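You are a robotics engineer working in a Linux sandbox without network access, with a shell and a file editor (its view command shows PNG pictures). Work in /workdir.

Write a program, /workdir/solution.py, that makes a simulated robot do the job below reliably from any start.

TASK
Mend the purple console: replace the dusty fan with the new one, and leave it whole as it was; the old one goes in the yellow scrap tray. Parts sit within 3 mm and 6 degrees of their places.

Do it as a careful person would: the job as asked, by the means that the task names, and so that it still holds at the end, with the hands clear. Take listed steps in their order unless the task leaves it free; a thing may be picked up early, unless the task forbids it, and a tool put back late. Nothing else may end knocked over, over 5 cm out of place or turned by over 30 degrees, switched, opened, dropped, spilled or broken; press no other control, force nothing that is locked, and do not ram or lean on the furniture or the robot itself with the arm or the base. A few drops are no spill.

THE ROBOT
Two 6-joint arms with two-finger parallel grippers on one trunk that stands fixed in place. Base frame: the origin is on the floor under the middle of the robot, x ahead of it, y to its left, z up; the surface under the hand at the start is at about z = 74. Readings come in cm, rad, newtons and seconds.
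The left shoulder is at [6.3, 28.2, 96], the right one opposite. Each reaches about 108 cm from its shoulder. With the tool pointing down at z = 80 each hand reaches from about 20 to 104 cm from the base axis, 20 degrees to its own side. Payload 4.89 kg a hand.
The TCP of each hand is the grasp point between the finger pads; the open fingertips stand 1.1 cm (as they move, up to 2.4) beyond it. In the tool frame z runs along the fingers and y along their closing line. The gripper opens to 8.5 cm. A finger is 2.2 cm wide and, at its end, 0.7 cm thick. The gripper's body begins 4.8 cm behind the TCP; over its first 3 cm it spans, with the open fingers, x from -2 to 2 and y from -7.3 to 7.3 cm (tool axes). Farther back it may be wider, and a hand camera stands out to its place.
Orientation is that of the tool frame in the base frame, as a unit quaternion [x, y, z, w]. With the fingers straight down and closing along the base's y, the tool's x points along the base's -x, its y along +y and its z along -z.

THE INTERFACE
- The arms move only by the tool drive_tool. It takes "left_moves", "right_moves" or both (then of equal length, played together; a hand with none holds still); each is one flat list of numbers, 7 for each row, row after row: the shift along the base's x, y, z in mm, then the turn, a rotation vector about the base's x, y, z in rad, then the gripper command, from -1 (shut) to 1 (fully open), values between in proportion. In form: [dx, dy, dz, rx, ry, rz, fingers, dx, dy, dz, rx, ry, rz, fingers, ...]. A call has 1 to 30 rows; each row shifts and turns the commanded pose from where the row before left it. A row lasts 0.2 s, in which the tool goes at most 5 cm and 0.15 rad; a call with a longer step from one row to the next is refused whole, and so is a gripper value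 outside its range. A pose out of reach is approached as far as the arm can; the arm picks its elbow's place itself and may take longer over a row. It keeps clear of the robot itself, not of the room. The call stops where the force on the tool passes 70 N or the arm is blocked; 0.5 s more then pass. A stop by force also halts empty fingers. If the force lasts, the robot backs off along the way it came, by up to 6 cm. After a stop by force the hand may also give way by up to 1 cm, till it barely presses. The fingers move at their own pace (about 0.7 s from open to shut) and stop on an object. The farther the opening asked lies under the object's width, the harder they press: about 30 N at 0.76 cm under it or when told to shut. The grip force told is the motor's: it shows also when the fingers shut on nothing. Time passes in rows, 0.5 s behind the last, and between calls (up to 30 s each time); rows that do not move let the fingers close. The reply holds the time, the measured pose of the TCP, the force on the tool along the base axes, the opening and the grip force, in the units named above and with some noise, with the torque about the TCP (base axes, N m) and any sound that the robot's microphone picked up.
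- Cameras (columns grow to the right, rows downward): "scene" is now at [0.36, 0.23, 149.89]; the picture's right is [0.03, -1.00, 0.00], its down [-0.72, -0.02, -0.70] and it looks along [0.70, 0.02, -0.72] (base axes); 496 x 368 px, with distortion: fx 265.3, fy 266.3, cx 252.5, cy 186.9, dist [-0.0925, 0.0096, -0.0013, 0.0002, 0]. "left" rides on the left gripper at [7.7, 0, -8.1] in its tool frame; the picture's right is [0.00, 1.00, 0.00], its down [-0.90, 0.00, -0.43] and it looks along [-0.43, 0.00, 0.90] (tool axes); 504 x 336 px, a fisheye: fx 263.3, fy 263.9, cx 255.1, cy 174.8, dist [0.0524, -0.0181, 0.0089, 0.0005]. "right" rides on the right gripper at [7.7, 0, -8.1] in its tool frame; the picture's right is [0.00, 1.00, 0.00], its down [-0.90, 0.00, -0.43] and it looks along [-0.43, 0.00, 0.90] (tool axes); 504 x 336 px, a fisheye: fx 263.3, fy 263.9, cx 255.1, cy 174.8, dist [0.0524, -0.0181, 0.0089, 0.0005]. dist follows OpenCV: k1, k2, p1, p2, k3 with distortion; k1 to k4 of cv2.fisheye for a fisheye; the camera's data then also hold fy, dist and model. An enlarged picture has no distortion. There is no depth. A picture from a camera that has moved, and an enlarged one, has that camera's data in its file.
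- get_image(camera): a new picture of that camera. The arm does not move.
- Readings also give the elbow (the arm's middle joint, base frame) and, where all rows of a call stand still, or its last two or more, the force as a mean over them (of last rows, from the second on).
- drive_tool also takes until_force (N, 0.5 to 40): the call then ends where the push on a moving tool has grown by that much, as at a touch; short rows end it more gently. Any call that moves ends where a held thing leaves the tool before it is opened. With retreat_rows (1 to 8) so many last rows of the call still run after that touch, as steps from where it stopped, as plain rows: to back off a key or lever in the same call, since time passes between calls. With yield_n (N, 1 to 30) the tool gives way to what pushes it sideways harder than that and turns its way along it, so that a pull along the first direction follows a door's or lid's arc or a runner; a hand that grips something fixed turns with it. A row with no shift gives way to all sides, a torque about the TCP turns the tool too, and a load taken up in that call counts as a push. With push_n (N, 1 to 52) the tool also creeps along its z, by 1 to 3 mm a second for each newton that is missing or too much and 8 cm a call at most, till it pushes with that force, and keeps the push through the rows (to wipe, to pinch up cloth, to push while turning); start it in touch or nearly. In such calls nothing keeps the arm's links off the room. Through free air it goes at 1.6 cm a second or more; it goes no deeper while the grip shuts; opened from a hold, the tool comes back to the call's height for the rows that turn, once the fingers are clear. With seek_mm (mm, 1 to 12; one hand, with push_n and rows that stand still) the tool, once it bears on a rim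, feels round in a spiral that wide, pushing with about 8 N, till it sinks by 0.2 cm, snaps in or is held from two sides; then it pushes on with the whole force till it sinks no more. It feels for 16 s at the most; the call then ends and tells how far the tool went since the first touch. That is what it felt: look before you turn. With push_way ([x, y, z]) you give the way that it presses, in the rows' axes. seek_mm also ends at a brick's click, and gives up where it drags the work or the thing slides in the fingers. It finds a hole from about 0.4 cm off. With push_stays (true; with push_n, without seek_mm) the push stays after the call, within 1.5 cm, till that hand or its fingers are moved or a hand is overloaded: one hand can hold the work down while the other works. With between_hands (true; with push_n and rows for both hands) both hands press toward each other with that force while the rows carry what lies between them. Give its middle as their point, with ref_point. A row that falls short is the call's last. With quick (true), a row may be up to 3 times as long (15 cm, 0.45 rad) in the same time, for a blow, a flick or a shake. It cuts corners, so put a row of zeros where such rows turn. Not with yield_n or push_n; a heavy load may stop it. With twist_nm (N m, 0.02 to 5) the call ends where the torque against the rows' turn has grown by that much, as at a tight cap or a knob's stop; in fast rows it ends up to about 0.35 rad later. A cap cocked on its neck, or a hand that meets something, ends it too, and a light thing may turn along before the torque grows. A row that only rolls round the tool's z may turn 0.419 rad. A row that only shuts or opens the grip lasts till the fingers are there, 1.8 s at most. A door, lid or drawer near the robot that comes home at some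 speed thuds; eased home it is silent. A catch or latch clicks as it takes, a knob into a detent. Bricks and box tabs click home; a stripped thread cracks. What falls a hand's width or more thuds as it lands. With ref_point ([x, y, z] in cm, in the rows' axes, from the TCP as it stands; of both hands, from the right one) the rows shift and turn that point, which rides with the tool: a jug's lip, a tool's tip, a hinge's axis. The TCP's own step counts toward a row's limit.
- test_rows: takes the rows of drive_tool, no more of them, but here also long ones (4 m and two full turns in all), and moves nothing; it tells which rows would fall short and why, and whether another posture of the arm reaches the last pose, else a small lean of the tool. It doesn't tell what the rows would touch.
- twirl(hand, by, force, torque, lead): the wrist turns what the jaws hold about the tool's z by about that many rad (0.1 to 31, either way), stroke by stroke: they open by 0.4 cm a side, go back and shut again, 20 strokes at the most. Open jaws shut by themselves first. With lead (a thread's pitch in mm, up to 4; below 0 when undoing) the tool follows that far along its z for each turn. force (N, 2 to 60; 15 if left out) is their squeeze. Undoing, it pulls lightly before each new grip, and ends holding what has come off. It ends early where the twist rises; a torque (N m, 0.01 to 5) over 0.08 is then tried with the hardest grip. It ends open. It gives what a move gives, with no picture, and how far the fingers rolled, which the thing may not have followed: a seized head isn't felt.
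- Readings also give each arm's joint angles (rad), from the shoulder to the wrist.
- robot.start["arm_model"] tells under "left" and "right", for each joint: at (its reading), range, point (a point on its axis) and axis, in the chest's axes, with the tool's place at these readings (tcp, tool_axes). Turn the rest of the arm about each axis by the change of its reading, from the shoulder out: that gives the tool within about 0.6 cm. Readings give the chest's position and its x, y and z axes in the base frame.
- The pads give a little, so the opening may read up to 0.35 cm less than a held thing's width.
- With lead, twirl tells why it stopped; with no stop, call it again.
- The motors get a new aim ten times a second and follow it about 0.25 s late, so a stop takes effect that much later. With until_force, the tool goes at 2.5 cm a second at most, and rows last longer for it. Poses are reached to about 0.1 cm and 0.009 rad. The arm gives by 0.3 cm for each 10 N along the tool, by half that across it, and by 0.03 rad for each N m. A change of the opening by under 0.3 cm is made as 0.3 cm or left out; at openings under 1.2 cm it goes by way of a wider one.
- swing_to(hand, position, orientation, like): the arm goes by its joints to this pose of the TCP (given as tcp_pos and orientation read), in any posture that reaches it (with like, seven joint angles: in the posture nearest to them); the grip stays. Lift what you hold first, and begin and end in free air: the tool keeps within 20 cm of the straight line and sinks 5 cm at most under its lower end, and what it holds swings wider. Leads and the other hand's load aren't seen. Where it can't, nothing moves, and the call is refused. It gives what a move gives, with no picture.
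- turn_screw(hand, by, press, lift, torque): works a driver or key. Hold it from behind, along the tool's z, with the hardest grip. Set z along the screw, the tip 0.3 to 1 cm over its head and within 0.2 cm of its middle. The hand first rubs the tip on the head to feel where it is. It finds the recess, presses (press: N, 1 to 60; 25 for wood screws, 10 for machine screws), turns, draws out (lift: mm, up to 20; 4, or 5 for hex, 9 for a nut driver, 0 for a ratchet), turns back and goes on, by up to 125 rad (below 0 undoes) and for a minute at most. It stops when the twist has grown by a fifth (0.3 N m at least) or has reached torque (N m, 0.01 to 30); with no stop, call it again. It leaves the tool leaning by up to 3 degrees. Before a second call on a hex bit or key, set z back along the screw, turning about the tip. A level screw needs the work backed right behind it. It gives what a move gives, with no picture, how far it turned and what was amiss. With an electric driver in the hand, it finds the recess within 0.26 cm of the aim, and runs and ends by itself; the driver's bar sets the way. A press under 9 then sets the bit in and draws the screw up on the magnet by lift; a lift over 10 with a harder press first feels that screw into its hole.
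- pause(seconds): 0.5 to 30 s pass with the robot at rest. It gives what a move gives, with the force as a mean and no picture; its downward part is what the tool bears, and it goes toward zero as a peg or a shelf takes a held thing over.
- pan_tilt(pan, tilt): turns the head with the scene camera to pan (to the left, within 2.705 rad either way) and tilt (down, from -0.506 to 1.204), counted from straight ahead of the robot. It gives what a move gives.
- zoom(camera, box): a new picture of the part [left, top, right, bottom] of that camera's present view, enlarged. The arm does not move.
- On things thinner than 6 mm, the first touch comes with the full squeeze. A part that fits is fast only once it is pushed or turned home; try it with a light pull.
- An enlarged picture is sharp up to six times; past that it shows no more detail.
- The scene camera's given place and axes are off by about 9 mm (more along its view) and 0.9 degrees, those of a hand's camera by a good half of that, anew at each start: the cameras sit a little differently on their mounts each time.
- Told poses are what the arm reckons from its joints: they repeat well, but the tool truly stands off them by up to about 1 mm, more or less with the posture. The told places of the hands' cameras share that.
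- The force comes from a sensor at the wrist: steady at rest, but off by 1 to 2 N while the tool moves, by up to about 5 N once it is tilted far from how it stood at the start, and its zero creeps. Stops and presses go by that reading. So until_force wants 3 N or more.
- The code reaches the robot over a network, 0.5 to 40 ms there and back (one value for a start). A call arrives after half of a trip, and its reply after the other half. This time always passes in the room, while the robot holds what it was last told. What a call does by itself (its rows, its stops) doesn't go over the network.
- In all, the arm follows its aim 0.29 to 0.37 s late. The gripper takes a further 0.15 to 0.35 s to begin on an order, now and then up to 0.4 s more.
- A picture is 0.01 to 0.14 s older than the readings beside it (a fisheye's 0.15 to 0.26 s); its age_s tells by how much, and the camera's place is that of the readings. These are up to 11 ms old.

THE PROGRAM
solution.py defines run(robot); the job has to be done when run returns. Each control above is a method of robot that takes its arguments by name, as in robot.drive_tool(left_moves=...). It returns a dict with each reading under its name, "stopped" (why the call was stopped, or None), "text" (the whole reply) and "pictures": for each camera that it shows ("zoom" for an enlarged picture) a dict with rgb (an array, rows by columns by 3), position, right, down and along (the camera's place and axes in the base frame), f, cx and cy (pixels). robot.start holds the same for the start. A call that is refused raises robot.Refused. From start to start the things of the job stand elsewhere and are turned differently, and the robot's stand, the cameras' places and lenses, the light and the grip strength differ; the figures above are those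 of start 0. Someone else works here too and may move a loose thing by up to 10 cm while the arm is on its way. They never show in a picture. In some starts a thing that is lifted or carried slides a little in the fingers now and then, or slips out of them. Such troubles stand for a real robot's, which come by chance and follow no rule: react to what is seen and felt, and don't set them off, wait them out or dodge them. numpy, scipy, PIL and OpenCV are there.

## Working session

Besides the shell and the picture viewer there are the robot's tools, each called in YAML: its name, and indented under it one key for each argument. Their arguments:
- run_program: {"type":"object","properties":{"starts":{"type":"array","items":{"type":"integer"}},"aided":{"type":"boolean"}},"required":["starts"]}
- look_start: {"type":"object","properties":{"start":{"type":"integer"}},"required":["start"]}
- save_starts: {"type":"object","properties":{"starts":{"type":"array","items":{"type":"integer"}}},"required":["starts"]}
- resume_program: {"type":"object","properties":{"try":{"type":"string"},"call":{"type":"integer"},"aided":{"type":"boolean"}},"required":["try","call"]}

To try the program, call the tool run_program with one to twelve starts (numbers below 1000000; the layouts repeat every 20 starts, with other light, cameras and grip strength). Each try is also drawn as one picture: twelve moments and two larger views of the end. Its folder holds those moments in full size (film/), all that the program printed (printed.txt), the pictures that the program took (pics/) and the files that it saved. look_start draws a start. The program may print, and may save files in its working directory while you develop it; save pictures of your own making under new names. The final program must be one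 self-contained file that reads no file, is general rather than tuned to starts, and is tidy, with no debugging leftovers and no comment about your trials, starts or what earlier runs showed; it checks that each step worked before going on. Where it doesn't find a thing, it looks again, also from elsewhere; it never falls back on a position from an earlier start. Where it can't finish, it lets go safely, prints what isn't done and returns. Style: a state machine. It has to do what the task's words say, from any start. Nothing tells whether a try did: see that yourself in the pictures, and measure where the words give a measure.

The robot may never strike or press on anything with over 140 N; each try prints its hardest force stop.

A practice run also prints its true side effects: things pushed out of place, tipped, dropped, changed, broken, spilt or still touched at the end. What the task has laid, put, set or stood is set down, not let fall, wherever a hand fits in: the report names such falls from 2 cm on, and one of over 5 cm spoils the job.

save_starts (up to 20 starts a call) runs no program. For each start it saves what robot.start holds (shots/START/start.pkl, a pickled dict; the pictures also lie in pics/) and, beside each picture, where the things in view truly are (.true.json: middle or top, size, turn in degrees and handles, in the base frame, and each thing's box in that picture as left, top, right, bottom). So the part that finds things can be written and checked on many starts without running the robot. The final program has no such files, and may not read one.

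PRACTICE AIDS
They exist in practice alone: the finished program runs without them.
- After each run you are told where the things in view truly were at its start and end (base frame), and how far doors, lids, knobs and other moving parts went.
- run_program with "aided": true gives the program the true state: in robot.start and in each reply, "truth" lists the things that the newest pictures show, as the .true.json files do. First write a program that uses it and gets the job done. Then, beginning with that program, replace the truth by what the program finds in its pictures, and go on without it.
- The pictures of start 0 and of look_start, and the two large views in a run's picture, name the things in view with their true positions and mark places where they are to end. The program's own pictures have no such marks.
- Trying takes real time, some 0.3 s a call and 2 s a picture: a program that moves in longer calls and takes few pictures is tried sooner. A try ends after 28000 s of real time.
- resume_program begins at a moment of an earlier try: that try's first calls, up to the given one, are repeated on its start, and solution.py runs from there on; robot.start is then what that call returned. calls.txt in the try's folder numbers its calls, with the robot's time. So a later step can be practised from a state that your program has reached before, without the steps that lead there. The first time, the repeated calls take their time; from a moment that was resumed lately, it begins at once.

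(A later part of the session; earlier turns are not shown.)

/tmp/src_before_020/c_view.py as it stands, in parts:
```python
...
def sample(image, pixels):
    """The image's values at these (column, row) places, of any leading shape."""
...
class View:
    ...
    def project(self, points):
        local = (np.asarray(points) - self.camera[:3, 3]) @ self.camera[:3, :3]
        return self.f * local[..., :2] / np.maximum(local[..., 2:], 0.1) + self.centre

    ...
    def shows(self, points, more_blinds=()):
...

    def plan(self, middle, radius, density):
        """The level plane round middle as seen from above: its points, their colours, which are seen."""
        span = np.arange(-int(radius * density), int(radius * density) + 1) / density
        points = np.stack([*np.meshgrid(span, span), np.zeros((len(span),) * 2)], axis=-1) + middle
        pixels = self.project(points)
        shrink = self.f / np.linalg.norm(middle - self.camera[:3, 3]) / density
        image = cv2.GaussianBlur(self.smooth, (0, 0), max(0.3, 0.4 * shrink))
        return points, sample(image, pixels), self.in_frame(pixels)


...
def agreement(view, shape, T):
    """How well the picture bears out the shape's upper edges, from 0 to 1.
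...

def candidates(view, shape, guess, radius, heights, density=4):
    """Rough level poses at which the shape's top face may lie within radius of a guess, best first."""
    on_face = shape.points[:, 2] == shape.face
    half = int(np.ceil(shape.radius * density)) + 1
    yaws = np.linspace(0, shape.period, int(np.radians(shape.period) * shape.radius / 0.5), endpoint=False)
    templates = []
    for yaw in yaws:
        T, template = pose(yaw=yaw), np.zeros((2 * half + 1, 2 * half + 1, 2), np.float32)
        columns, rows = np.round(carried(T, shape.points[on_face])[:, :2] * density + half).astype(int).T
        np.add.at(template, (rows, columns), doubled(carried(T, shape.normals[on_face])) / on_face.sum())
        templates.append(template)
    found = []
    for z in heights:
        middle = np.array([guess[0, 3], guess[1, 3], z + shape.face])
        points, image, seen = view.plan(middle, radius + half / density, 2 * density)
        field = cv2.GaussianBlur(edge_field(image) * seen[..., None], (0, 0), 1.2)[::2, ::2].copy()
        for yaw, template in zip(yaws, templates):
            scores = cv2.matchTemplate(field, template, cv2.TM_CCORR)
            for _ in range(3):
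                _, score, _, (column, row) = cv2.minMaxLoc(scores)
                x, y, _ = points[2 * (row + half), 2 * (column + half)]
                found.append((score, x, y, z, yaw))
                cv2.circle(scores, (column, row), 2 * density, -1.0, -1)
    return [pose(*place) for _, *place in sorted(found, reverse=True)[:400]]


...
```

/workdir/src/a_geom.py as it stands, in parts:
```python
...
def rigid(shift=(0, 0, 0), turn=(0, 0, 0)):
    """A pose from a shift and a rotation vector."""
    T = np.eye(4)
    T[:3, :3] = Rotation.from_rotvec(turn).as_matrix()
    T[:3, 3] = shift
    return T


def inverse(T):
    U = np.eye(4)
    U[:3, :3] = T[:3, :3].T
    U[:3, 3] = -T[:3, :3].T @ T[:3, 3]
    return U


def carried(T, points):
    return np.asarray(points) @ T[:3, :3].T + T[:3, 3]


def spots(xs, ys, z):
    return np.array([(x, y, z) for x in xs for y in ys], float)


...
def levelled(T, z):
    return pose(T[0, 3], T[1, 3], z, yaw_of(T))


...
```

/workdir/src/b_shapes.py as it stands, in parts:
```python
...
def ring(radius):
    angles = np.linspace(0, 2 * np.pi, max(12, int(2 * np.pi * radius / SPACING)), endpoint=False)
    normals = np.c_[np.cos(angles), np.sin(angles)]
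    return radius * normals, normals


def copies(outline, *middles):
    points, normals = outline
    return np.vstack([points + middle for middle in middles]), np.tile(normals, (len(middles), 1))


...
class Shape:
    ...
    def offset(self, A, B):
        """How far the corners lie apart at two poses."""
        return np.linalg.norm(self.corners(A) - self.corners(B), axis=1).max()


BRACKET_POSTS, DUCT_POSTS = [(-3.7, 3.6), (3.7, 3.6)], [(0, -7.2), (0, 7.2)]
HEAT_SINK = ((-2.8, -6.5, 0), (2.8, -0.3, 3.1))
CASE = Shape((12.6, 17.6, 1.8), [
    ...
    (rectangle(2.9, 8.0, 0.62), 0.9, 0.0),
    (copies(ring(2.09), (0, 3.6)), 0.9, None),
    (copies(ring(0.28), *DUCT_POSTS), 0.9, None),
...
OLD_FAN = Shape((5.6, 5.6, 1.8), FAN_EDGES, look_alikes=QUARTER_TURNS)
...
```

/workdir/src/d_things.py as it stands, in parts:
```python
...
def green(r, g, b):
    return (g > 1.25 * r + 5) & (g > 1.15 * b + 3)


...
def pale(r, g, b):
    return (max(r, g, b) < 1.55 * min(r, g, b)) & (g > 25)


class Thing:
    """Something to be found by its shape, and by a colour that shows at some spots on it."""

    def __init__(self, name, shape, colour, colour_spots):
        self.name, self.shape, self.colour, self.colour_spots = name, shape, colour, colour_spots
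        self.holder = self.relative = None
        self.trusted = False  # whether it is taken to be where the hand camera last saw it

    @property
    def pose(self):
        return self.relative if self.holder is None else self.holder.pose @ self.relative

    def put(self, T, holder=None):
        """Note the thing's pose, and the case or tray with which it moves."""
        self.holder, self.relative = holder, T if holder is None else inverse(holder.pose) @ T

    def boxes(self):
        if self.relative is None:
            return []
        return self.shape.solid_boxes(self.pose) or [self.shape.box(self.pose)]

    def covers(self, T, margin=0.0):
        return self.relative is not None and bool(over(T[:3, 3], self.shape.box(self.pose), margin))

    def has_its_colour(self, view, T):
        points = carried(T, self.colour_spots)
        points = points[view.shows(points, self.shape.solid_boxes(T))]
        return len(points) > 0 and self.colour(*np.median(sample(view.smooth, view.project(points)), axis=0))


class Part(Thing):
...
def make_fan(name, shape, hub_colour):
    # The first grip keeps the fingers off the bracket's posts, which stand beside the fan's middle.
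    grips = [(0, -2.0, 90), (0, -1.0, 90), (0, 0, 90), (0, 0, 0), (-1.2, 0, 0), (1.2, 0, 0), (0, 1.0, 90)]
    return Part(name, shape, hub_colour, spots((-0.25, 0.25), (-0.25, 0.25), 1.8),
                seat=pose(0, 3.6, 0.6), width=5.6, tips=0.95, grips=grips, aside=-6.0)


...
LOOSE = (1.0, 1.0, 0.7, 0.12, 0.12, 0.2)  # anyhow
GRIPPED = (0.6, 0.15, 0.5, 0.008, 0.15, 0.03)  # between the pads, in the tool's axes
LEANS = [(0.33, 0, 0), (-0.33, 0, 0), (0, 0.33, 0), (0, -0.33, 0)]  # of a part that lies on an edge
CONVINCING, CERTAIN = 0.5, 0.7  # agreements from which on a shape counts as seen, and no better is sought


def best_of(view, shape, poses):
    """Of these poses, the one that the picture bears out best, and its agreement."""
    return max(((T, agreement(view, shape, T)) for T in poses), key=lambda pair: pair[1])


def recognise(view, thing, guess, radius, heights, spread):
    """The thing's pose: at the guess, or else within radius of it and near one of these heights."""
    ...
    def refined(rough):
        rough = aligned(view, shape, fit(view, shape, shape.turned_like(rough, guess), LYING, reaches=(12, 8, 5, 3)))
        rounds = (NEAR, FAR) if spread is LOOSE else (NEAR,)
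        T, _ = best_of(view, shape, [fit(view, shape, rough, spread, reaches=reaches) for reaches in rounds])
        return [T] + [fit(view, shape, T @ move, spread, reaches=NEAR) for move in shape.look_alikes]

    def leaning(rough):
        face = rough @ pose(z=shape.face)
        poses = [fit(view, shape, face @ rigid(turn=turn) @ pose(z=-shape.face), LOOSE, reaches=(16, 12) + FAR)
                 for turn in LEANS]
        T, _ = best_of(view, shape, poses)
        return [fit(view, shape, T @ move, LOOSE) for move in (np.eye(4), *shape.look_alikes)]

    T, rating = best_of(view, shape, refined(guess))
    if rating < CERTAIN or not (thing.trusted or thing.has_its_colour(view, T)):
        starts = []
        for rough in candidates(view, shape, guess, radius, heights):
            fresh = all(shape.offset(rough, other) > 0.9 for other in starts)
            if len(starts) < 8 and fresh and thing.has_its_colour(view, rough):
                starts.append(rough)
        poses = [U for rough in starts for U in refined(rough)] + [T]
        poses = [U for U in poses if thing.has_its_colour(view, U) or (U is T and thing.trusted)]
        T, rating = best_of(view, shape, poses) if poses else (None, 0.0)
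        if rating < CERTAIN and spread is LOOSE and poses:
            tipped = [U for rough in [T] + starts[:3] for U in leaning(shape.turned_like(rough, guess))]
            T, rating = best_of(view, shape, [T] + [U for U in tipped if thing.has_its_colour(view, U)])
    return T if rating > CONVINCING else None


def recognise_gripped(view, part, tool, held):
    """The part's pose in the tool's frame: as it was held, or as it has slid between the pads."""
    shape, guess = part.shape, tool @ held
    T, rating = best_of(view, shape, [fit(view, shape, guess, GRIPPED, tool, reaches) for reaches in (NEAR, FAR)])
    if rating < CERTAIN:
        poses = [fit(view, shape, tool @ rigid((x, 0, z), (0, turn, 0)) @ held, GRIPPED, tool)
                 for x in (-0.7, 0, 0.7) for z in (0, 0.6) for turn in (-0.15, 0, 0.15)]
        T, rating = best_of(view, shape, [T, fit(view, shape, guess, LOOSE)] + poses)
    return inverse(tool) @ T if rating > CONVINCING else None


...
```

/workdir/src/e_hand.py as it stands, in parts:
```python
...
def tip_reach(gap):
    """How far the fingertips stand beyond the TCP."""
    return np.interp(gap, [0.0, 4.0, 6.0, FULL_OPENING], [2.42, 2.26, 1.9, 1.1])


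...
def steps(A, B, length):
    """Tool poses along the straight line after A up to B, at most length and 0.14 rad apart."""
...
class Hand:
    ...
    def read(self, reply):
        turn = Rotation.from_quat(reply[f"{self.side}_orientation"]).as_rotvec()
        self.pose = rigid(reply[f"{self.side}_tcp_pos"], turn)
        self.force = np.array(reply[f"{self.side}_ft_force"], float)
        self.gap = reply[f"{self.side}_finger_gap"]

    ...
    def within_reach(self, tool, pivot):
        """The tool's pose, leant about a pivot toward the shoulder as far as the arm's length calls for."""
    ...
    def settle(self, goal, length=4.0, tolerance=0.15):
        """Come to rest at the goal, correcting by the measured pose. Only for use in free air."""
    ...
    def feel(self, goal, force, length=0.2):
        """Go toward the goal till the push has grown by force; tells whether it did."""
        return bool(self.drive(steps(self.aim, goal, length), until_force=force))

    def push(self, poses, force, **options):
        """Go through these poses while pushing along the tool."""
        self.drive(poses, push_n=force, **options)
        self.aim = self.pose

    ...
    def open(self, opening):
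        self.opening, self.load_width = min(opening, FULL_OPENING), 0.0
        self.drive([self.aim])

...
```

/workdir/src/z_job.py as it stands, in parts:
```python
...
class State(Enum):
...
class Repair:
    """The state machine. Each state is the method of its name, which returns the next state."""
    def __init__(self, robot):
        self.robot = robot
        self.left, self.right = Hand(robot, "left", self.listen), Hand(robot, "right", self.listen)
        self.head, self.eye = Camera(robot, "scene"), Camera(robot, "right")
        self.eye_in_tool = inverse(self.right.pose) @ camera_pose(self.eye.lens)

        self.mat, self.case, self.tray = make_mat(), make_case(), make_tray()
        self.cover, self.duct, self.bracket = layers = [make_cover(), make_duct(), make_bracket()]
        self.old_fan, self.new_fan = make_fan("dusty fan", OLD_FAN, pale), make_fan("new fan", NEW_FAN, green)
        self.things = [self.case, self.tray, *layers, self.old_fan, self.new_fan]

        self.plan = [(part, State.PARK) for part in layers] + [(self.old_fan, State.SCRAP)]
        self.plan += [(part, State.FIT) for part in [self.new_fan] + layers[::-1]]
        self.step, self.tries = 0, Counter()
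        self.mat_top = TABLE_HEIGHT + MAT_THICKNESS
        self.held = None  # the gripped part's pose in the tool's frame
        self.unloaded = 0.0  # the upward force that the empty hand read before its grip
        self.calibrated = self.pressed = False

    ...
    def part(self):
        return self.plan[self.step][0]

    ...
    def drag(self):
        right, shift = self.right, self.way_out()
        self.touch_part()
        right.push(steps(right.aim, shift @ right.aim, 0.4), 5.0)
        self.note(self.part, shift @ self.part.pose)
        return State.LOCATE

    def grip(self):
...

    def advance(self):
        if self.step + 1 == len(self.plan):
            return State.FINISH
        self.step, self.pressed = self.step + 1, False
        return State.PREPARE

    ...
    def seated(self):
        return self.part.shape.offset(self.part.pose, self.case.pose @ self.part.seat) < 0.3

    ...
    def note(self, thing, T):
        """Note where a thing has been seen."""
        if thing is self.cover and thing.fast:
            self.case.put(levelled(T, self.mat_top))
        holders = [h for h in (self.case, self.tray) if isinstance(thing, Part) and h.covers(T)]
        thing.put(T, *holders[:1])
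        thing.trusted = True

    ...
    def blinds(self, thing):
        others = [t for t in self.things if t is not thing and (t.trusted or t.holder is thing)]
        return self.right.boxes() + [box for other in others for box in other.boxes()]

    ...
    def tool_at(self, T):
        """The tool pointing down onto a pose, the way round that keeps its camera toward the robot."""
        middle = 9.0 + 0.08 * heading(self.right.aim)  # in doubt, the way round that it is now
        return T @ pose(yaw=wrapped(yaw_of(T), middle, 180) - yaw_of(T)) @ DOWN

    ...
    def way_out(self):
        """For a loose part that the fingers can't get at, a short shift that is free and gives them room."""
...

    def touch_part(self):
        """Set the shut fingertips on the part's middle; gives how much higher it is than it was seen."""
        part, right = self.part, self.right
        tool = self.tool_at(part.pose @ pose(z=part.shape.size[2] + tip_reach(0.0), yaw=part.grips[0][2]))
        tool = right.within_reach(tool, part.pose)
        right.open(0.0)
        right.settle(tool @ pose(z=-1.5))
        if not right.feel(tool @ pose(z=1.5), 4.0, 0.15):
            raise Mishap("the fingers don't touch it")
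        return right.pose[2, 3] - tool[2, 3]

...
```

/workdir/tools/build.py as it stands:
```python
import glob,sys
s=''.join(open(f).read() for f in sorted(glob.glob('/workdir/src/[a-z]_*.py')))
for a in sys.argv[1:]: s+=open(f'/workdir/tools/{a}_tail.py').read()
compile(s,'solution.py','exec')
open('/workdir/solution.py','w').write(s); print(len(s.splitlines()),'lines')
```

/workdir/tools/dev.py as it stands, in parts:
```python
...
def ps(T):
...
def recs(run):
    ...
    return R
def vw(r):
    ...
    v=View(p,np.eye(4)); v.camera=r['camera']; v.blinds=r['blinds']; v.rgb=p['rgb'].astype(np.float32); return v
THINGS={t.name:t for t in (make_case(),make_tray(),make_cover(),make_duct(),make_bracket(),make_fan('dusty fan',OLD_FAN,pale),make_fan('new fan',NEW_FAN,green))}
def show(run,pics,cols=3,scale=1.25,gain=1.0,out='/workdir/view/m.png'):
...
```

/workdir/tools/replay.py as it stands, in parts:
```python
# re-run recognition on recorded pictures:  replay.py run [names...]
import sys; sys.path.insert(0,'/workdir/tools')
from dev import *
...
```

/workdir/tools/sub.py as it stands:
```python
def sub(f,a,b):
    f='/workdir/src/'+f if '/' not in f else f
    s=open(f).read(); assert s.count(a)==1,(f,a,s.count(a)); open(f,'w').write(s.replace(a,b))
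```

View /workdir/view/m.png

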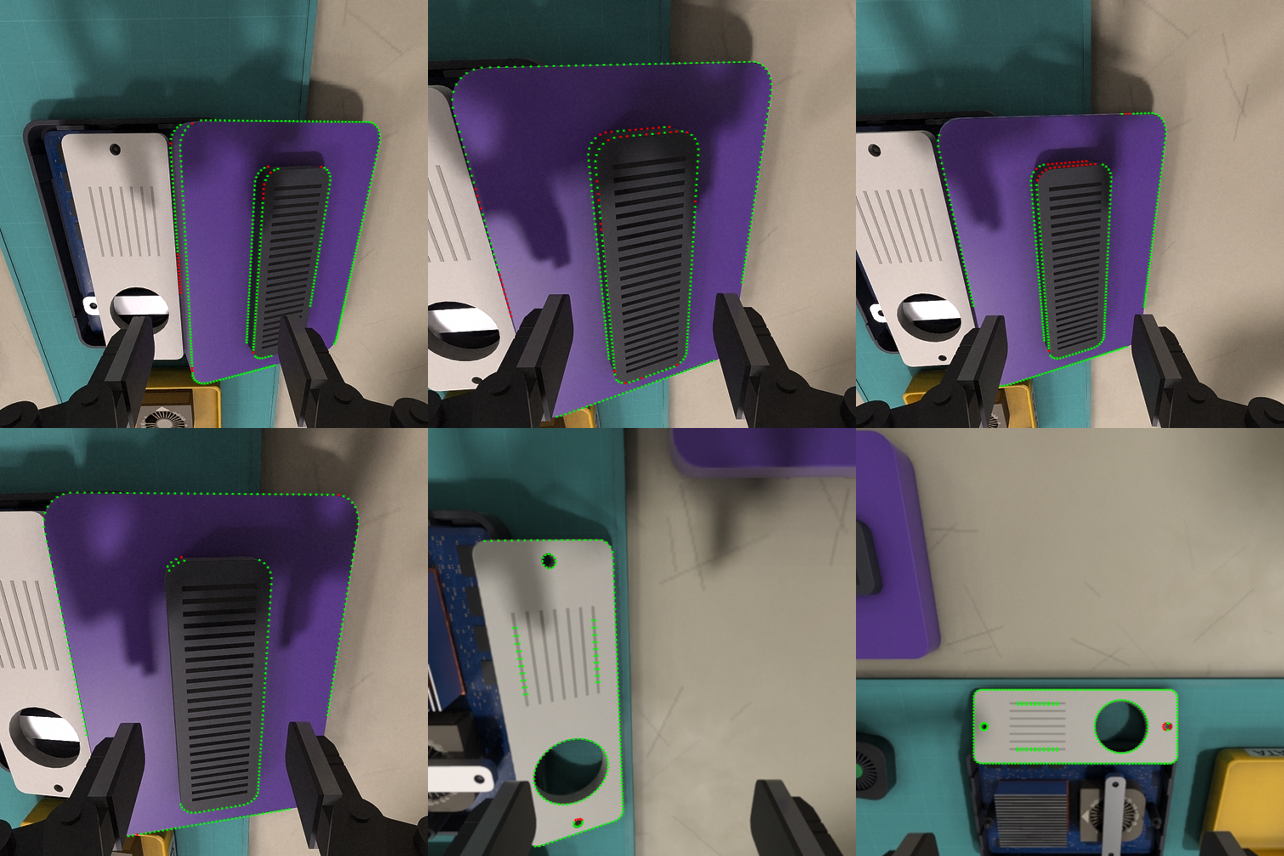

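```bash
cd /workdir && cat > /tmp/x.py <<'EOF'
import sys,re; sys.path.insert(0,'/workdir/tools')
from sub import sub
s=open('src/d_things.py').read()
a=s.index('LEANS = ['); b=s.index('CONVINCING, CERTAIN =')
s=s[:a]+"LEANS = [(0, 0, 0), (0, -0.33, 0), (0, 0.33, 0), (0.33, 0, 0), (-0.33, 0, 0)]  # flat, or propped on an edge\n"+s[b:]
a=s.index('    def leaning(rough):'); b=s.index('def recognise_gripped')
s=s[:a]+'''    T, rating = best_of(view, shape, refined(guess))
    if not (thing.trusted or thing.has_its_colour(view, T)):
        rating = 0.0
    for lean in LEANS if spread is LOOSE else LEANS[:1]:
        if rating >= CERTAIN:
            break
        starts = []
        for rough in candidates(view, shape, guess, radius, heights, lean):
            fresh = all(shape.offset(rough, other) > 0.9 for other in starts)
            if len(starts) < 8 and fresh and thing.has_its_colour(view, rough):
                starts.append(rough)
        poses = [U for rough in starts for U in refined(rough) if thing.has_its_colour(view, U)]
        if poses:
            T, rating = max((T, rating), best_of(view, shape, poses), key=lambda pair: pair[1])
    return T if rating > CONVINCING else None


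'''+s[b:]
open('src/d_things.py','w').write(s)
sub('src/c_view.py','''    def plan(self, middle, radius, density):
        """The level plane round middle as seen from above: its points, their colours, which are seen."""
        span = np.arange(-int(radius * density), int(radius * density) + 1) / density
        points = np.stack([*np.meshgrid(span, span), np.zeros((len(span),) * 2)], axis=-1) + middle
''','''    def plan(self, middle, radius, density, lean=(0, 0, 0)):
        """The plane round middle as seen from above: its points, their colours, and which are seen."""
        span = np.arange(-int(radius * density), int(radius * density) + 1) / density
        points = carried(rigid(middle, lean), np.stack([*np.meshgrid(span, span), np.zeros((len(span),) * 2)], -1))
''')
sub('src/c_view.py','''def candidates(view, shape, guess, radius, heights, density=4):
    """Rough level poses at which the shape's top face may lie within radius of a guess, best first."""''','''def candidates(view, shape, guess, radius, heights, lean, density=4):
    """Rough poses with this lean at which the shape's top face may lie within radius of a guess, best first."""''')
sub('src/c_view.py','''view.plan(middle, radius + half / density, 2 * density)''','''view.plan(middle, radius + half / density, 2 * density, lean)''')
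sub('src/c_view.py','''                x, y, _ = points[2 * (row + half), 2 * (column + half)]
                found.append((score, x, y, z, yaw))
''','''                found.append((score, yaw, *points[2 * (row + half), 2 * (column + half)]))
''')
sub('src/c_view.py','''    return [pose(*place) for _, *place in sorted(found, reverse=True)[:400]]''','''    return [rigid(place, lean) @ pose(z=-shape.face, yaw=yaw) for _, yaw, *place in sorted(found, reverse=True)[:400]]''')
sub('src/z_job.py','''    def advance(self):
        if self.step''','''    def advance(self):
        if self.task is State.FIT:
            self.part.put(self.case.pose @ self.part.seat, self.case)
        if self.step''')
EOF
python3 /tmp/x.py; python3 tools/replay.py 021_start18 p52 p53 p54 p55 | grep -v case | cut -c1-200; python3 tools/replay.py 021_start9 p15 p16 | grep -v case| cut -c1-200;  python3 tools/replay.py 021_start8 p52 p53 | cut -c1-200; python3 tools/replay.py 019_start5 p64 p65| cut -c1-200;python3 tools/replay.py 019_start6 p65 p66| cut -c1-200
```

```text
p52 free cover None  2.2s TRUE 60.1 -1.7 74.0 y-1 t18
p53 free cover None  2.1s TRUE 60.1 -1.7 74.0 y-1 t18
p54 free cover (59.97 -1.80 76.52 y-0.7 t0.1,-2.9) a=0.54 0:0.48 1:0.53 4:0.53 5:0.69 16px/cm 2.2s TRUE 60.1 -1.7 74.0 y-1 t18
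p55 free cover None  2.1s TRUE 60.1 -1.7 74.0 y-1 t18
p15 free air duct None  2.3s TRUE 61.4 -1.7 74.7 y0 t26
p16 free air duct (61.50 -1.61 75.91 y-0.1 t0.8,-18.1) a=0.86 0:0.98 1:0.99 4:0.99 8:0.79 12:0.88 14px/cm 3.3s TRUE 61.4 -1.7 74.7 y0 t26
p52 free cover None  1.8s TRUE 42.7 -26.4 74.0 y0 t0
p53 free cover (42.85 -26.32 73.94 y0.3 t-0.1,0.2) a=0.93 0:0.96 1:0.97 4:0.89 5:0.94 14px/cm 2.8s TRUE 42.7 -26.4 74.0 y0 t0
p64 free air duct (46.71 3.38 73.97 y-0.5 t-0.0,-0.0) a=0.87 0:0.94 1:0.96 4:0.98 8:0.82 12:0.88 22px/cm 2.4s TRUE 46.7 3.3 74.0 y-1 t0
p65 free air duct (46.72 3.38 73.97 y-0.4 t0.1,-0.2) a=0.89 0:0.97 1:0.97 4:0.98 8:0.86 12:0.85 14px/cm 3.5s TRUE 46.7 3.3 74.0 y-1 t0
p65 free cover None  2.1s TRUE 48.3 -12.6 74.0 y0 t0
p66 free cover (48.51 -12.62 74.07 y0.3 t-0.1,-0.2) a=0.92 0:0.95 1:0.96 4:0.90 5:0.92 14px/cm 2.9s TRUE 48.3 -12.6 74.0 y0 t0
```

```bash
cd /workdir && sed -i 's/spread is LOOSE/spread == LOOSE/' src/d_things.py && python3 tools/replay.py 021_start18 p52 p53 p54 p55 | grep -v case | cut -c1-200; python3 tools/replay.py 021_start9 p15 p16 | grep -v case| cut -c1-200;  python3 tools/replay.py 021_start8 p52 p53 | cut -c1-200; python3 tools/replay.py 019_start5 p64 p65| cut -c1-200;python3 tools/replay.py 019_start6 p65 p66| cut -c1-200
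```

```text
p52 free cover (60.64 -1.76 75.97 y-0.8 t0.0,-18.6) a=0.88 0:0.93 1:0.89 4:0.75 5:0.94 15px/cm 4.8s TRUE 60.1 -1.7 74.0 y-1 t18
p53 free cover (60.67 -1.80 76.11 y-0.7 t-0.2,-19.0) a=0.89 0:0.91 1:0.97 4:0.79 5:0.90 21px/cm 5.4s TRUE 60.1 -1.7 74.0 y-1 t18
p54 free cover (60.64 -1.73 76.01 y-0.7 t-0.2,-18.5) a=0.95 0:0.91 1:0.98 4:0.94 5:0.95 16px/cm 5.5s TRUE 60.1 -1.7 74.0 y-1 t18
p55 free cover (60.65 -1.77 76.00 y-0.8 t0.2,-18.3) a=0.92 0:0.94 1:0.97 4:0.87 5:0.95 21px/cm 0.2s TRUE 60.1 -1.7 74.0 y-1 t18
p15 free air duct (61.58 -1.66 76.00 y-0.1 t-0.0,-26.2) a=0.92 0:0.99 1:0.99 4:0.99 8:0.89 12:0.93 22px/cm 5.2s TRUE 61.4 -1.7 74.7 y0 t26
p16 free air duct (61.53 -1.63 76.04 y-0.1 t0.1,-25.5) a=0.88 0:0.99 1:0.99 4:0.99 8:0.82 12:0.89 14px/cm 3.9s TRUE 61.4 -1.7 74.7 y0 t26
p52 free cover None  12.4s TRUE 42.7 -26.4 74.0 y0 t0
p53 free cover (42.85 -26.31 73.95 y0.3 t-0.1,0.2) a=0.93 0:0.96 1:0.97 4:0.89 5:0.94 14px/cm 3.1s TRUE 42.7 -26.4 74.0 y0 t0
p64 free air duct (46.71 3.38 73.97 y-0.5 t-0.0,-0.0) a=0.87 0:0.94 1:0.96 4:0.98 8:0.82 12:0.88 22px/cm 2.7s TRUE 46.7 3.3 74.0 y-1 t0
p65 free air duct (46.71 3.39 73.98 y-0.4 t0.2,-0.3) a=0.89 0:0.97 1:0.97 4:0.98 8:0.86 12:0.85 14px/cm 3.5s TRUE 46.7 3.3 74.0 y-1 t0
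p65 free cover None  12.4s TRUE 48.3 -12.6 74.0 y0 t0
p66 free cover (48.50 -12.62 74.07 y0.3 t-0.1,-0.1) a=0.92 0:0.95 1:0.96 4:0.90 5:0.92 14px/cm 3.3s TRUE 48.3 -12.6 74.0 y0 t0
```

```bash
cd /workdir && cat > tools/falsepos.py <<'EOF'
# look for parts in pictures where their true place is far from the guess
import sys,random; sys.path.insert(0,'/workdir/tools')
from replay import *
from multiprocessing import Pool
TN={'case':'console case','cover':'console cover','scrap tray':'yellow scrap tray'}
def one(job):
    r,n=job; v=vw(r); th=THINGS[n]; th.trusted=False; cv2.setNumThreads(1)
    v.blinds=v.blinds[:5]
    T=recognise(v,th,levelled(r['guess'],74.7),5.0,74.7+np.arange(-0.7,5,0.9),LOOSE)
    t=r['truth'].get(TN.get(n,n))
    err=None if T is None else (99 if not t else np.linalg.norm(T[:2,3]-t['centre'][:2]))
    return r['run'],r['pic'],r['name'],n,T,0 if T is None else agreement(v,th.shape,T),err
if __name__=='__main__':
    random.seed(int(sys.argv[1])); R=[r for d in glob.glob('/workdir/runs/02[012]*') if 'start14' not in d or '022' in d for r in recs(os.path.basename(d)) if r['kind']=='free' and r['pic']>7 and r['name']!='mat']
    jobs=[]
    for n in ('fan bracket','air duct','dusty fan','new fan'):
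        jobs+=[(r,n) for r in random.sample([r for r in R if r['name']!=n],int(sys.argv[2]))]
    with Pool(2) as p: A=p.map(one,jobs)
    print(len(A),'searches;',sum(a[4] is None for a in A),'none;',sum(a[4] is not None and a[6]<0.6 for a in A),'right')
    for a in A:
        if a[4] is not None and a[6]>=0.6: print(a[0],a[1],'pic of',a[2],'| sought',a[3],ps(a[4]),'a=%.2f err %.1f'%a[5:])
EOF
OMP_NUM_THREADS=1 OPENBLAS_NUM_THREADS=1 timeout 570 python3 tools/falsepos.py 1 30
```

```text
120 searches; 105 none; 12 right
021_start13 12 pic of case | sought fan bracket (73.81 -7.03 76.83 y-87.2 t-0.0,-2.9) a=0.52 err 5.4
021_start13 35 pic of case | sought dusty fan (69.51 -3.68 75.26 y0.6 t0.9,0.2) a=0.90 err 99.0
022_start22 29 pic of new fan | sought dusty fan (71.98 -15.92 74.62 y-177.1 t0.6,0.7) a=0.92 err 99.0
```

```bash
cd /workdir && cat > /tmp/c.py <<'EOF'
import sys; sys.path.insert(0,'tools')
from replay import *
out={'dusty fan':[], 'new fan':[]}
for d in sorted(glob.glob('/workdir/runs/019*')+glob.glob('/workdir/runs/02[012]*')):
    if not os.path.exists(d+'/rec.pkl'): continue
    for r in recs(os.path.basename(d)):
        if r['name'] in out and r['T'] is not None:
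            v=vw(r); th=THINGS[r['name']]; T=r['T']
            pts=carried(T,th.colour_spots); pts=pts[v.shows(pts)]
            if not len(pts): continue
            hub=np.median(sample(v.smooth,v.project(pts)),axis=0)
            fr=carried(T,spots((-2.2,2.2),(-2.2,-1.6),1.8)); fr=fr[v.shows(fr)]
            frame=np.median(sample(v.smooth,v.project(fr)),axis=0) if len(fr) else np.full(3,np.nan)
            out[r['name']].append((r['run'],r['pic'],hub,frame))
pickle.dump(out,open('/tmp/hub.pkl','wb'))
for n,L in out.items():
    H=np.array([l[2] for l in L]); print(n,len(L),'pale',sum(pale(*h) for h in H),'green',sum(green(*h) for h in H))
    for k,x in (('g/r',H[:,1]/H[:,0]),('g/b',H[:,1]/H[:,2]),('g',H[:,1]),('2g/(r+b)',2*H[:,1]/(H[:,0]+H[:,2]))): print('  ',k,np.percentile(x,[0,2,10,50,90,98,100]).round(2))
    print([(l[0],l[1],l[2].round().tolist()) for l in L if (pale(*l[2]) if n=='new fan' else not pale(*l[2]))][:8])
EOF
python3 /tmp/c.py
```

```text
dusty fan 146 pale 146 green 0
   g/r [0.87 0.88 0.91 0.96 0.99 1.02 1.04]
   g/b [0.95 0.98 1.07 1.1  1.15 1.17 1.18]
   g [ 45.05  95.21 122.55 139.78 160.02 167.89 171.31]
   2g/(r+b) [0.97 0.98 0.99 1.02 1.05 1.05 1.05]
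[]
new fan 212 pale 39 green 205
   g/r [0.68 1.03 1.52 1.64 3.2  3.4  3.45]
   g/b [0.42 0.97 1.28 1.39 1.83 1.91 1.96]
   g [ 23.92  70.23  99.48 141.65 171.84 186.14 192.22]
   2g/(r+b) [0.52 1.   1.39 1.5  2.32 2.4  2.48]
[('019_start1', 37, [115.0, 174.0, 137.0]), ('019_start1', 40, [110.0, 167.0, 131.0]), ('019_start1', 43, [122.0, 185.0, 145.0]), ('019_start1', 46, [124.0, 188.0, 148.0]), ('019_start1', 49, [123.0, 186.0, 146.0]), ('019_start1', 52, [120.0, 181.0, 142.0]), ('019_start1', 55, [124.0, 188.0, 147.0]), ('019_start11', 36, [106.0, 156.0, 115.0])]
```

```bash
cd /workdir && cat > /tmp/x.py <<'EOF'
import sys,re; sys.path.insert(0,'/workdir/tools')
from sub import sub
sub('src/d_things.py','''class Thing:
''','''def dusty(r, g, b):
    return pale(r, g, b) & (g < 1.2 * r)


class Thing:
''')
sub('src/z_job.py','make_fan("dusty fan", OLD_FAN, pale)','make_fan("dusty fan", OLD_FAN, dusty)')
sub('tools/dev.py',"OLD_FAN,pale)","OLD_FAN,dusty)")
EOF
python3 /tmp/x.py; python3 - <<'EOF'
import re,glob,collections,numpy as np
A=collections.defaultdict(list)
for f in glob.glob('/workdir/runs/02[012]*/log.txt'):
    if '021_start14' in f: continue
    for l in open(f):
        m=re.match(r'  (see|held) p(\d+) (.*?) \(.* a=([\d.]+)',l)
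        if m: A[m[1],m[3]].append((float(m[4]),f.split('/')[-2],m[2]))
for k,v in sorted(A.items()): v.sort(); print(k,len(v),'median',v[len(v)//2][0],v[:4])
EOF
```

```text
('held', 'air duct') 103 median 0.88 [(0.75, '021_start5', '46'), (0.79, '021_start5', '15'), (0.83, '021_start5', '49'), (0.84, '020_start7', '15')]
('held', 'cover') 104 median 0.9 [(0.82, '021_start5', '54'), (0.83, '021_start5', '10'), (0.83, '021_start5', '53'), (0.83, '021_start5', '55')]
('held', 'dusty fan') 34 median 0.93 [(0.86, '021_start13', '26'), (0.9, '021_start3', '26'), (0.91, '021_start13', '25'), (0.91, '021_start16', '25')]
('held', 'fan bracket') 111 median 0.9 [(0.62, '021_start13', '20'), (0.62, '021_start5', '20'), (0.62, '021_start5', '38'), (0.75, '021_start16', '20')]
('held', 'new fan') 73 median 0.83 [(0.66, '020_start10', '31'), (0.66, '021_start11', '31'), (0.67, '021_start16', '37'), (0.68, '022_start22', '32')]
('see', 'air duct') 106 median 0.9 [(0.86, '021_start11', '43'), (0.87, '021_start11', '16'), (0.87, '021_start13', '16'), (0.87, '021_start5', '16')]
('see', 'case') 267 median 0.84 [(0.65, '022_start22', '33'), (0.69, '021_start5', '34'), (0.69, '021_start8', '32'), (0.7, '021_start5', '32')]
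('see', 'cover') 195 median 0.93 [(0.56, '021_start18', '52'), (0.63, '021_start18', '54'), (0.84, '021_start11', '6'), (0.84, '021_start5', '6')]
('see', 'dusty fan') 51 median 0.92 [(0.85, '021_start15', '23'), (0.85, '021_start19', '23'), (0.85, '022_start22', '24'), (0.86, '020_start10', '23')]
('see', 'fan bracket') 106 median 0.9 [(0.74, '021_start3', '38'), (0.8, '021_start5', '37'), (0.8, '021_start8', '36'), (0.81, '021_start8', '21')]
('see', 'mat') 4 median 0.93 [(0.92, '022_start22', '7'), (0.93, '022_start14', '7'), (0.93, '022_start27', '7'), (0.93, '022_start34', '7')]
('see', 'new fan') 57 median 0.87 [(0.79, '020_start7', '35'), (0.8, '022_start14', '35'), (0.81, '021_start15', '34'), (0.81, '021_start19', '34')]
('see', 'scrap tray') 34 median 0.91 [(0.75, '021_start16', '22'), (0.75, '022_start14', '27'), (0.76, '022_start14', '23'), (0.77, '021_start16', '26')]
```

```bash
cd /workdir && cat > /tmp/x.py <<'EOF'
import sys,re; sys.path.insert(0,'/workdir/tools')
from sub import sub
sub('src/d_things.py','''CONVINCING, CERTAIN = 0.5, 0.7  # agreements from which on a shape counts as seen, and no better is sought
''','''
# The agreements from which on a shape counts as seen: where it was expected, elsewhere, and beyond doubt.
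PLAUSIBLE, CONVINCING, CERTAIN = 0.5, 0.6, 0.7
''')
sub('src/d_things.py','''    """Of these poses, the one that the picture bears out best, and its agreement."""
    return max(((T, agreement(view, shape, T)) for T in poses), key=lambda pair: pair[1])
''','''    """Of these poses, the one that the picture bears out best, and its agreement."""
    return max(((T, agreement(view, shape, T)) for T in poses), key=lambda pair: pair[1], default=(None, 0.0))
''')
sub('src/d_things.py','''        if poses:
            T, rating = max((T, rating), best_of(view, shape, poses), key=lambda pair: pair[1])
    return T if rating > CONVINCING else None
''','''        rival = best_of(view, shape, poses)
        if rival[1] > max(rating, CONVINCING):
            T, rating = rival
    return T if rating > PLAUSIBLE else None
''')
sub('src/d_things.py','return inverse(tool) @ T if rating > CONVINCING else None','return inverse(tool) @ T if rating > PLAUSIBLE else None')
EOF
python3 /tmp/x.py; cat > tools/drag_tail.py <<'EOF'

# ===== practice-only: exercise the DRAG state once on each loose part =====
_way_out = Repair.way_out
def _way_out2(self):
    if self.task is State.FIT and not self.seated() and not self.part.fast and self.tries[self.step, State.GRIP] == 0 and not getattr(self, '_dragged', {}).get(self.step):
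        return pose(-1.5, 0.0) if self.step % 2 else pose(0.0, -3.0)
    return _way_out(self)
Repair.way_out = _way_out2
_drag = Repair.drag
def _drag2(self):
    r = _drag(self); self.__dict__.setdefault('_dragged', {})[self.step] = True
    return r
Repair.drag = _drag2
EOF
python3 tools/build.py debug drag; awk 'length>120' src/*.py
```

```text
1569 lines
```

run_program:
  starts: [43,47]
  aided: true

```text
start 43: the program ran to its end; ended at 378 s after 287 calls; force stops 0; side effects: none; picture: runs/023_start43/film.png
truly, at the start (base frame, cm): new fan middle [67.5, -19.5, 75.6], turned -90.0 degrees; console cover middle [69.5, -2.0, 78.5], turned -90.0 degrees; scrap top [69.5, 16.2, 75.1], turned -90.0 degrees; yellow scrap tray middle [69.5, 16.2, 76.0], turned -90.0 degrees; console case middle [69.5, -2.0, 76.6], turned -90.0 degrees; work tray middle [69.5, -2.0, 74.3], turned -90.0 degrees
truly, at the end (base frame, cm): new fan middle [69.7, 1.6, 76.2], turned -90.0 degrees; console cover middle [69.7, -2.0, 78.5], turned -90.0 degrees; dusty fan middle [69.5, 16.3, 76.0], turned -90.0 degrees; scrap top [69.5, 16.2, 75.1], turned -90.0 degrees; console case middle [69.7, -2.0, 76.6], turned -90.0 degrees; work tray middle [69.5, -2.0, 74.3], turned -90.0 degrees; yellow scrap tray middle [69.5, 16.2, 76.0], turned -90.0 degrees; console leaflet middle [94.8, -1.7, 87.3], turned -93.0 degrees
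The new fan is in, the console is closed, and the dusty fan lies in the scrap tray.
t 377.6 calls 287 pics 65

start 47: the program ran to its end; ended at 399 s after 291 calls; force stops 0; side effects: none; picture: runs/023_start47/film.png
truly, at the start (base frame, cm): new fan middle [73.5, -19.0, 75.6], turned 160.0 degrees; console cover middle [79.5, -2.0, 78.5], turned -90.0 degrees; scrap top [79.5, 16.2, 75.1], turned -90.0 degrees; yellow scrap tray middle [79.5, 16.2, 76.0], turned -90.0 degrees; console case middle [79.5, -2.0, 76.6], turned -90.0 degrees; work tray middle [79.5, -2.0, 74.3], turned -90.0 degrees
truly, at the end (base frame, cm): new fan middle [79.7, 1.6, 76.2], turned -90.0 degrees; console cover middle [79.7, -2.0, 78.5], turned -90.0 degrees; dusty fan middle [79.4, 16.3, 76.0], turned -91.0 degrees; scrap top [79.5, 16.2, 75.1], turned -90.0 degrees; console case middle [79.7, -2.0, 76.6], turned -90.0 degrees; work tray middle [79.5, -2.0, 74.3], turned -90.0 degrees; console leaflet middle [103.7, 0.2, 87.3], turned -92.0 degrees; yellow scrap tray middle [79.5, 16.2, 76.0], turned -90.0 degrees
The new fan is in, the console is closed, and the dusty fan lies in the scrap tray.
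t 399.1 calls 291 pics 65
```

```bash
cd /workdir && for s in 43 47; do echo == $s; awk '/^DRAG/{print prev; print; d=1; next} d&&/push_n/{print} d&&/  see p/&&!/ case /{print; d=0} /  see p/&&!/ case /{prev=$0}' runs/023_start$s/log.txt | sed -E 's# [0-9.]+(/[-0-9.]+)+##' | cut -c1-170; done
```

```text
== 43
  see p30 new fan (67.51 -19.36 74.62 y-0.1 t-0.3,-0.2) a=0.83 0.1s TRUE 67.5 -19.5 74.7 y0 t0
DRAG new fan step 4 #129 t=171.2
   #133 180.0 r8 {'push_n': 5.0} (67.51 -22.26 78.78 y90.0 t-0.0,-0.2) F [-1.5, 4.2, 5.7] g 0.0  
  see p31 new fan (67.48 -19.46 74.70 y-0.1 t-0.5,-0.1) a=0.86 2.0s TRUE 67.5 -19.5 74.7 y0 t0
  see p39 fan bracket (50.46 -1.97 73.94 y-0.2 t-0.3,0.4) a=0.80 0.1s TRUE 50.5 -2.1 74.0 y0 t0
DRAG fan bracket step 5 #170 t=226.3
   #174 233.5 r4 {'push_n': 5.0} (49.15 -1.95 77.00 y-0.1 t0.1,-0.3) F [3.0, 0.6, 6.4] g 0.0  
  see p40 fan bracket (49.37 -1.96 73.98 y-0.2 t-0.3,0.6) a=0.87 0.0s TRUE 49.4 -2.1 74.0 y0 t0
  see p48 air duct (51.98 11.06 73.92 y-0.1 t-0.0,-0.1) a=0.89 0.1s TRUE 52.0 11.0 74.0 y0 t0
DRAG air duct step 6 #210 t=276.5
   #214 285.2 r8 {'push_n': 5.0} (51.95 8.22 77.21 y90.0 t-0.1,-0.2) F [-0.5, 2.2, 5.5] g 0.0  
  see p49 air duct (51.97 8.10 73.92 y-0.1 t0.0,-0.1) a=0.92 0.1s TRUE 52.0 8.0 74.0 y0 t0
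  see p57 cover (48.57 -20.88 73.92 y0.0 t0.2,-0.0) a=0.93 0.1s TRUE 48.6 -21.0 74.0 y0 t0
DRAG cover step 7 #249 t=326.0
   #253 333.8 r4 {'push_n': 5.0} (47.19 -20.88 80.21 y90.0 t-0.3,-0.0) F [2.1, 0.4, 7.2] g 0.0  
  see p58 cover (47.23 -20.89 73.93 y-0.1 t0.2,0.0) a=0.92 0.1s TRUE 47.2 -21.0 74.0 y0 t0
== 47
  see p30 new fan (73.61 -18.96 74.67 y-110.0 t-0.0,0.0) a=0.90 0.1s TRUE 73.5 -19.0 74.7 y-110 t0
DRAG new fan step 4 #135 t=188.1
   #139 196.8 r8 {'push_n': 5.0} (73.59 -22.05 78.86 y-20.2 t-0.0,0.1) F [-1.9, 3.4, 4.9] g 0.0  
  see p31 new fan (73.59 -18.97 74.69 y-110.0 t-0.2,-0.1) a=0.93 1.3s TRUE 73.5 -19.0 74.7 y-110 t0
  see p39 fan bracket (60.60 -1.98 74.02 y-0.4 t0.2,0.4) a=0.81 0.1s TRUE 60.5 -2.0 74.0 y0 t0
DRAG fan bracket step 5 #174 t=242.4
   #178 250.1 r4 {'push_n': 5.0} (59.24 -1.98 77.07 y-0.5 t0.0,-0.3) F [3.4, 0.4, 7.0] g 0.0  
  see p40 fan bracket (59.56 -1.97 74.00 y-0.3 t-0.3,0.2) a=0.89 0.0s TRUE 59.5 -2.0 74.0 y0 t0
  see p48 air duct (62.04 11.02 74.01 y-0.2 t-0.0,0.0) a=0.90 0.1s TRUE 62.0 11.0 74.0 y0 t0
DRAG air duct step 6 #217 t=298.7
   #221 307.7 r8 {'push_n': 5.0} (62.13 8.10 77.26 y89.8 t-0.2,-0.0) F [0.1, 3.0, 5.8] g 0.0  
  see p49 air duct (62.06 8.08 73.99 y-0.1 t0.0,0.0) a=0.92 0.2s TRUE 62.0 8.0 74.0 y0 t0
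  see p57 cover (58.66 -20.82 74.01 y-0.2 t0.2,-0.0) a=0.95 0.1s TRUE 58.6 -20.9 74.0 y0 t0
DRAG cover step 7 #253 t=345.5
   #257 353.4 r4 {'push_n': 5.0} (57.27 -20.80 80.28 y89.8 t-0.2,-0.2) F [1.8, 0.2, 3.1] g 0.0  
  see p58 cover (57.25 -20.79 73.96 y-0.2 t0.1,0.0) a=0.95 0.1s TRUE 57.2 -20.8 74.0 y0 t0
```

```bash
cd /workdir && cat > /tmp/x.py <<'EOF'
import sys,re; sys.path.insert(0,'/workdir/tools')
from sub import sub
sub('src/z_job.py','''        right, shift = self.right, self.way_out()
        self.touch_part()
        right.push(steps(right.aim, shift @ right.aim, 0.4), 5.0)
        self.note(self.part, shift @ self.part.pose)
        return State.LOCATE
''','''        part, right, shift = self.part, self.right, self.way_out()
        if part is self.duct:
            # The fingertips hook into its opening, where they have about 1.2 cm of play.
            right.feel(self.point_at(part.pose @ pose(*DUCT_OPENING, 0.3)), 4.0)
            right.feel(pose(*shift[:2, 3] * (1 + 1.2 / np.linalg.norm(shift[:2, 3]))) @ right.aim, 6.0, 0.4)
        else:
            self.touch_part()
            right.push(steps(right.aim, shift @ right.aim, 0.4), 5.0)
        self.note(part, shift @ part.pose)
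        return State.LOCATE
''')
sub('src/z_job.py','''    def touch_part(self):
        """Set the shut fingertips on the part's middle; gives how much higher it is than it was seen."""
        part, right = self.part, self.right
        tool = self.tool_at(part.pose @ pose(z=part.shape.size[2] + tip_reach(0.0), yaw=part.grips[0][2]))
        tool = right.within_reach(tool, part.pose)
        right.open(0.0)
        right.settle(tool @ pose(z=-1.5))
        if not right.feel(tool @ pose(z=1.5), 4.0, 0.15):
''','''    def point_at(self, spot):
        """Bring the shut fingertips over a spot on the part; gives the tool's pose that has them there."""
        right = self.right
        tool = right.within_reach(self.tool_at(spot @ pose(z=tip_reach(0.0), yaw=self.part.grips[0][2])), spot)
        right.open(0.0)
        right.settle(tool @ pose(z=-1.5))
        return tool

    def touch_part(self):
        """Set the shut fingertips on the part's middle; gives how much higher it is than it was seen."""
        part, right = self.part, self.right
        tool = self.point_at(part.pose @ pose(z=part.shape.size[2]))
        if not right.feel(tool @ pose(z=1.5), 4.0, 0.15):
''')
sub('src/b_shapes.py','''BRACKET_POSTS, DUCT_POSTS = [(-3.7, 3.6), (3.7, 3.6)], [(0, -7.2), (0, 7.2)]
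''','''BRACKET_POSTS, DUCT_POSTS, DUCT_OPENING = [(-3.7, 3.6), (3.7, 3.6)], [(0, -7.2), (0, 7.2)], (0, 3.6)
''')
sub('src/b_shapes.py','copies(ring(2.09), (0, 3.6))','copies(ring(2.09), DUCT_OPENING)')
sub('tools/drag_tail.py','if self.task is State.FIT and','if self.task is State.FIT and self.part is self.duct and')
sub('tools/drag_tail.py','pose(-1.5, 0.0) if self.step % 2 else pose(0.0, -3.0)','pose(-1.5, 0.0)')
EOF
python3 /tmp/x.py; python3 tools/build.py debug drag; awk 'length>120' src/*.py
```

```text
1579 lines
```

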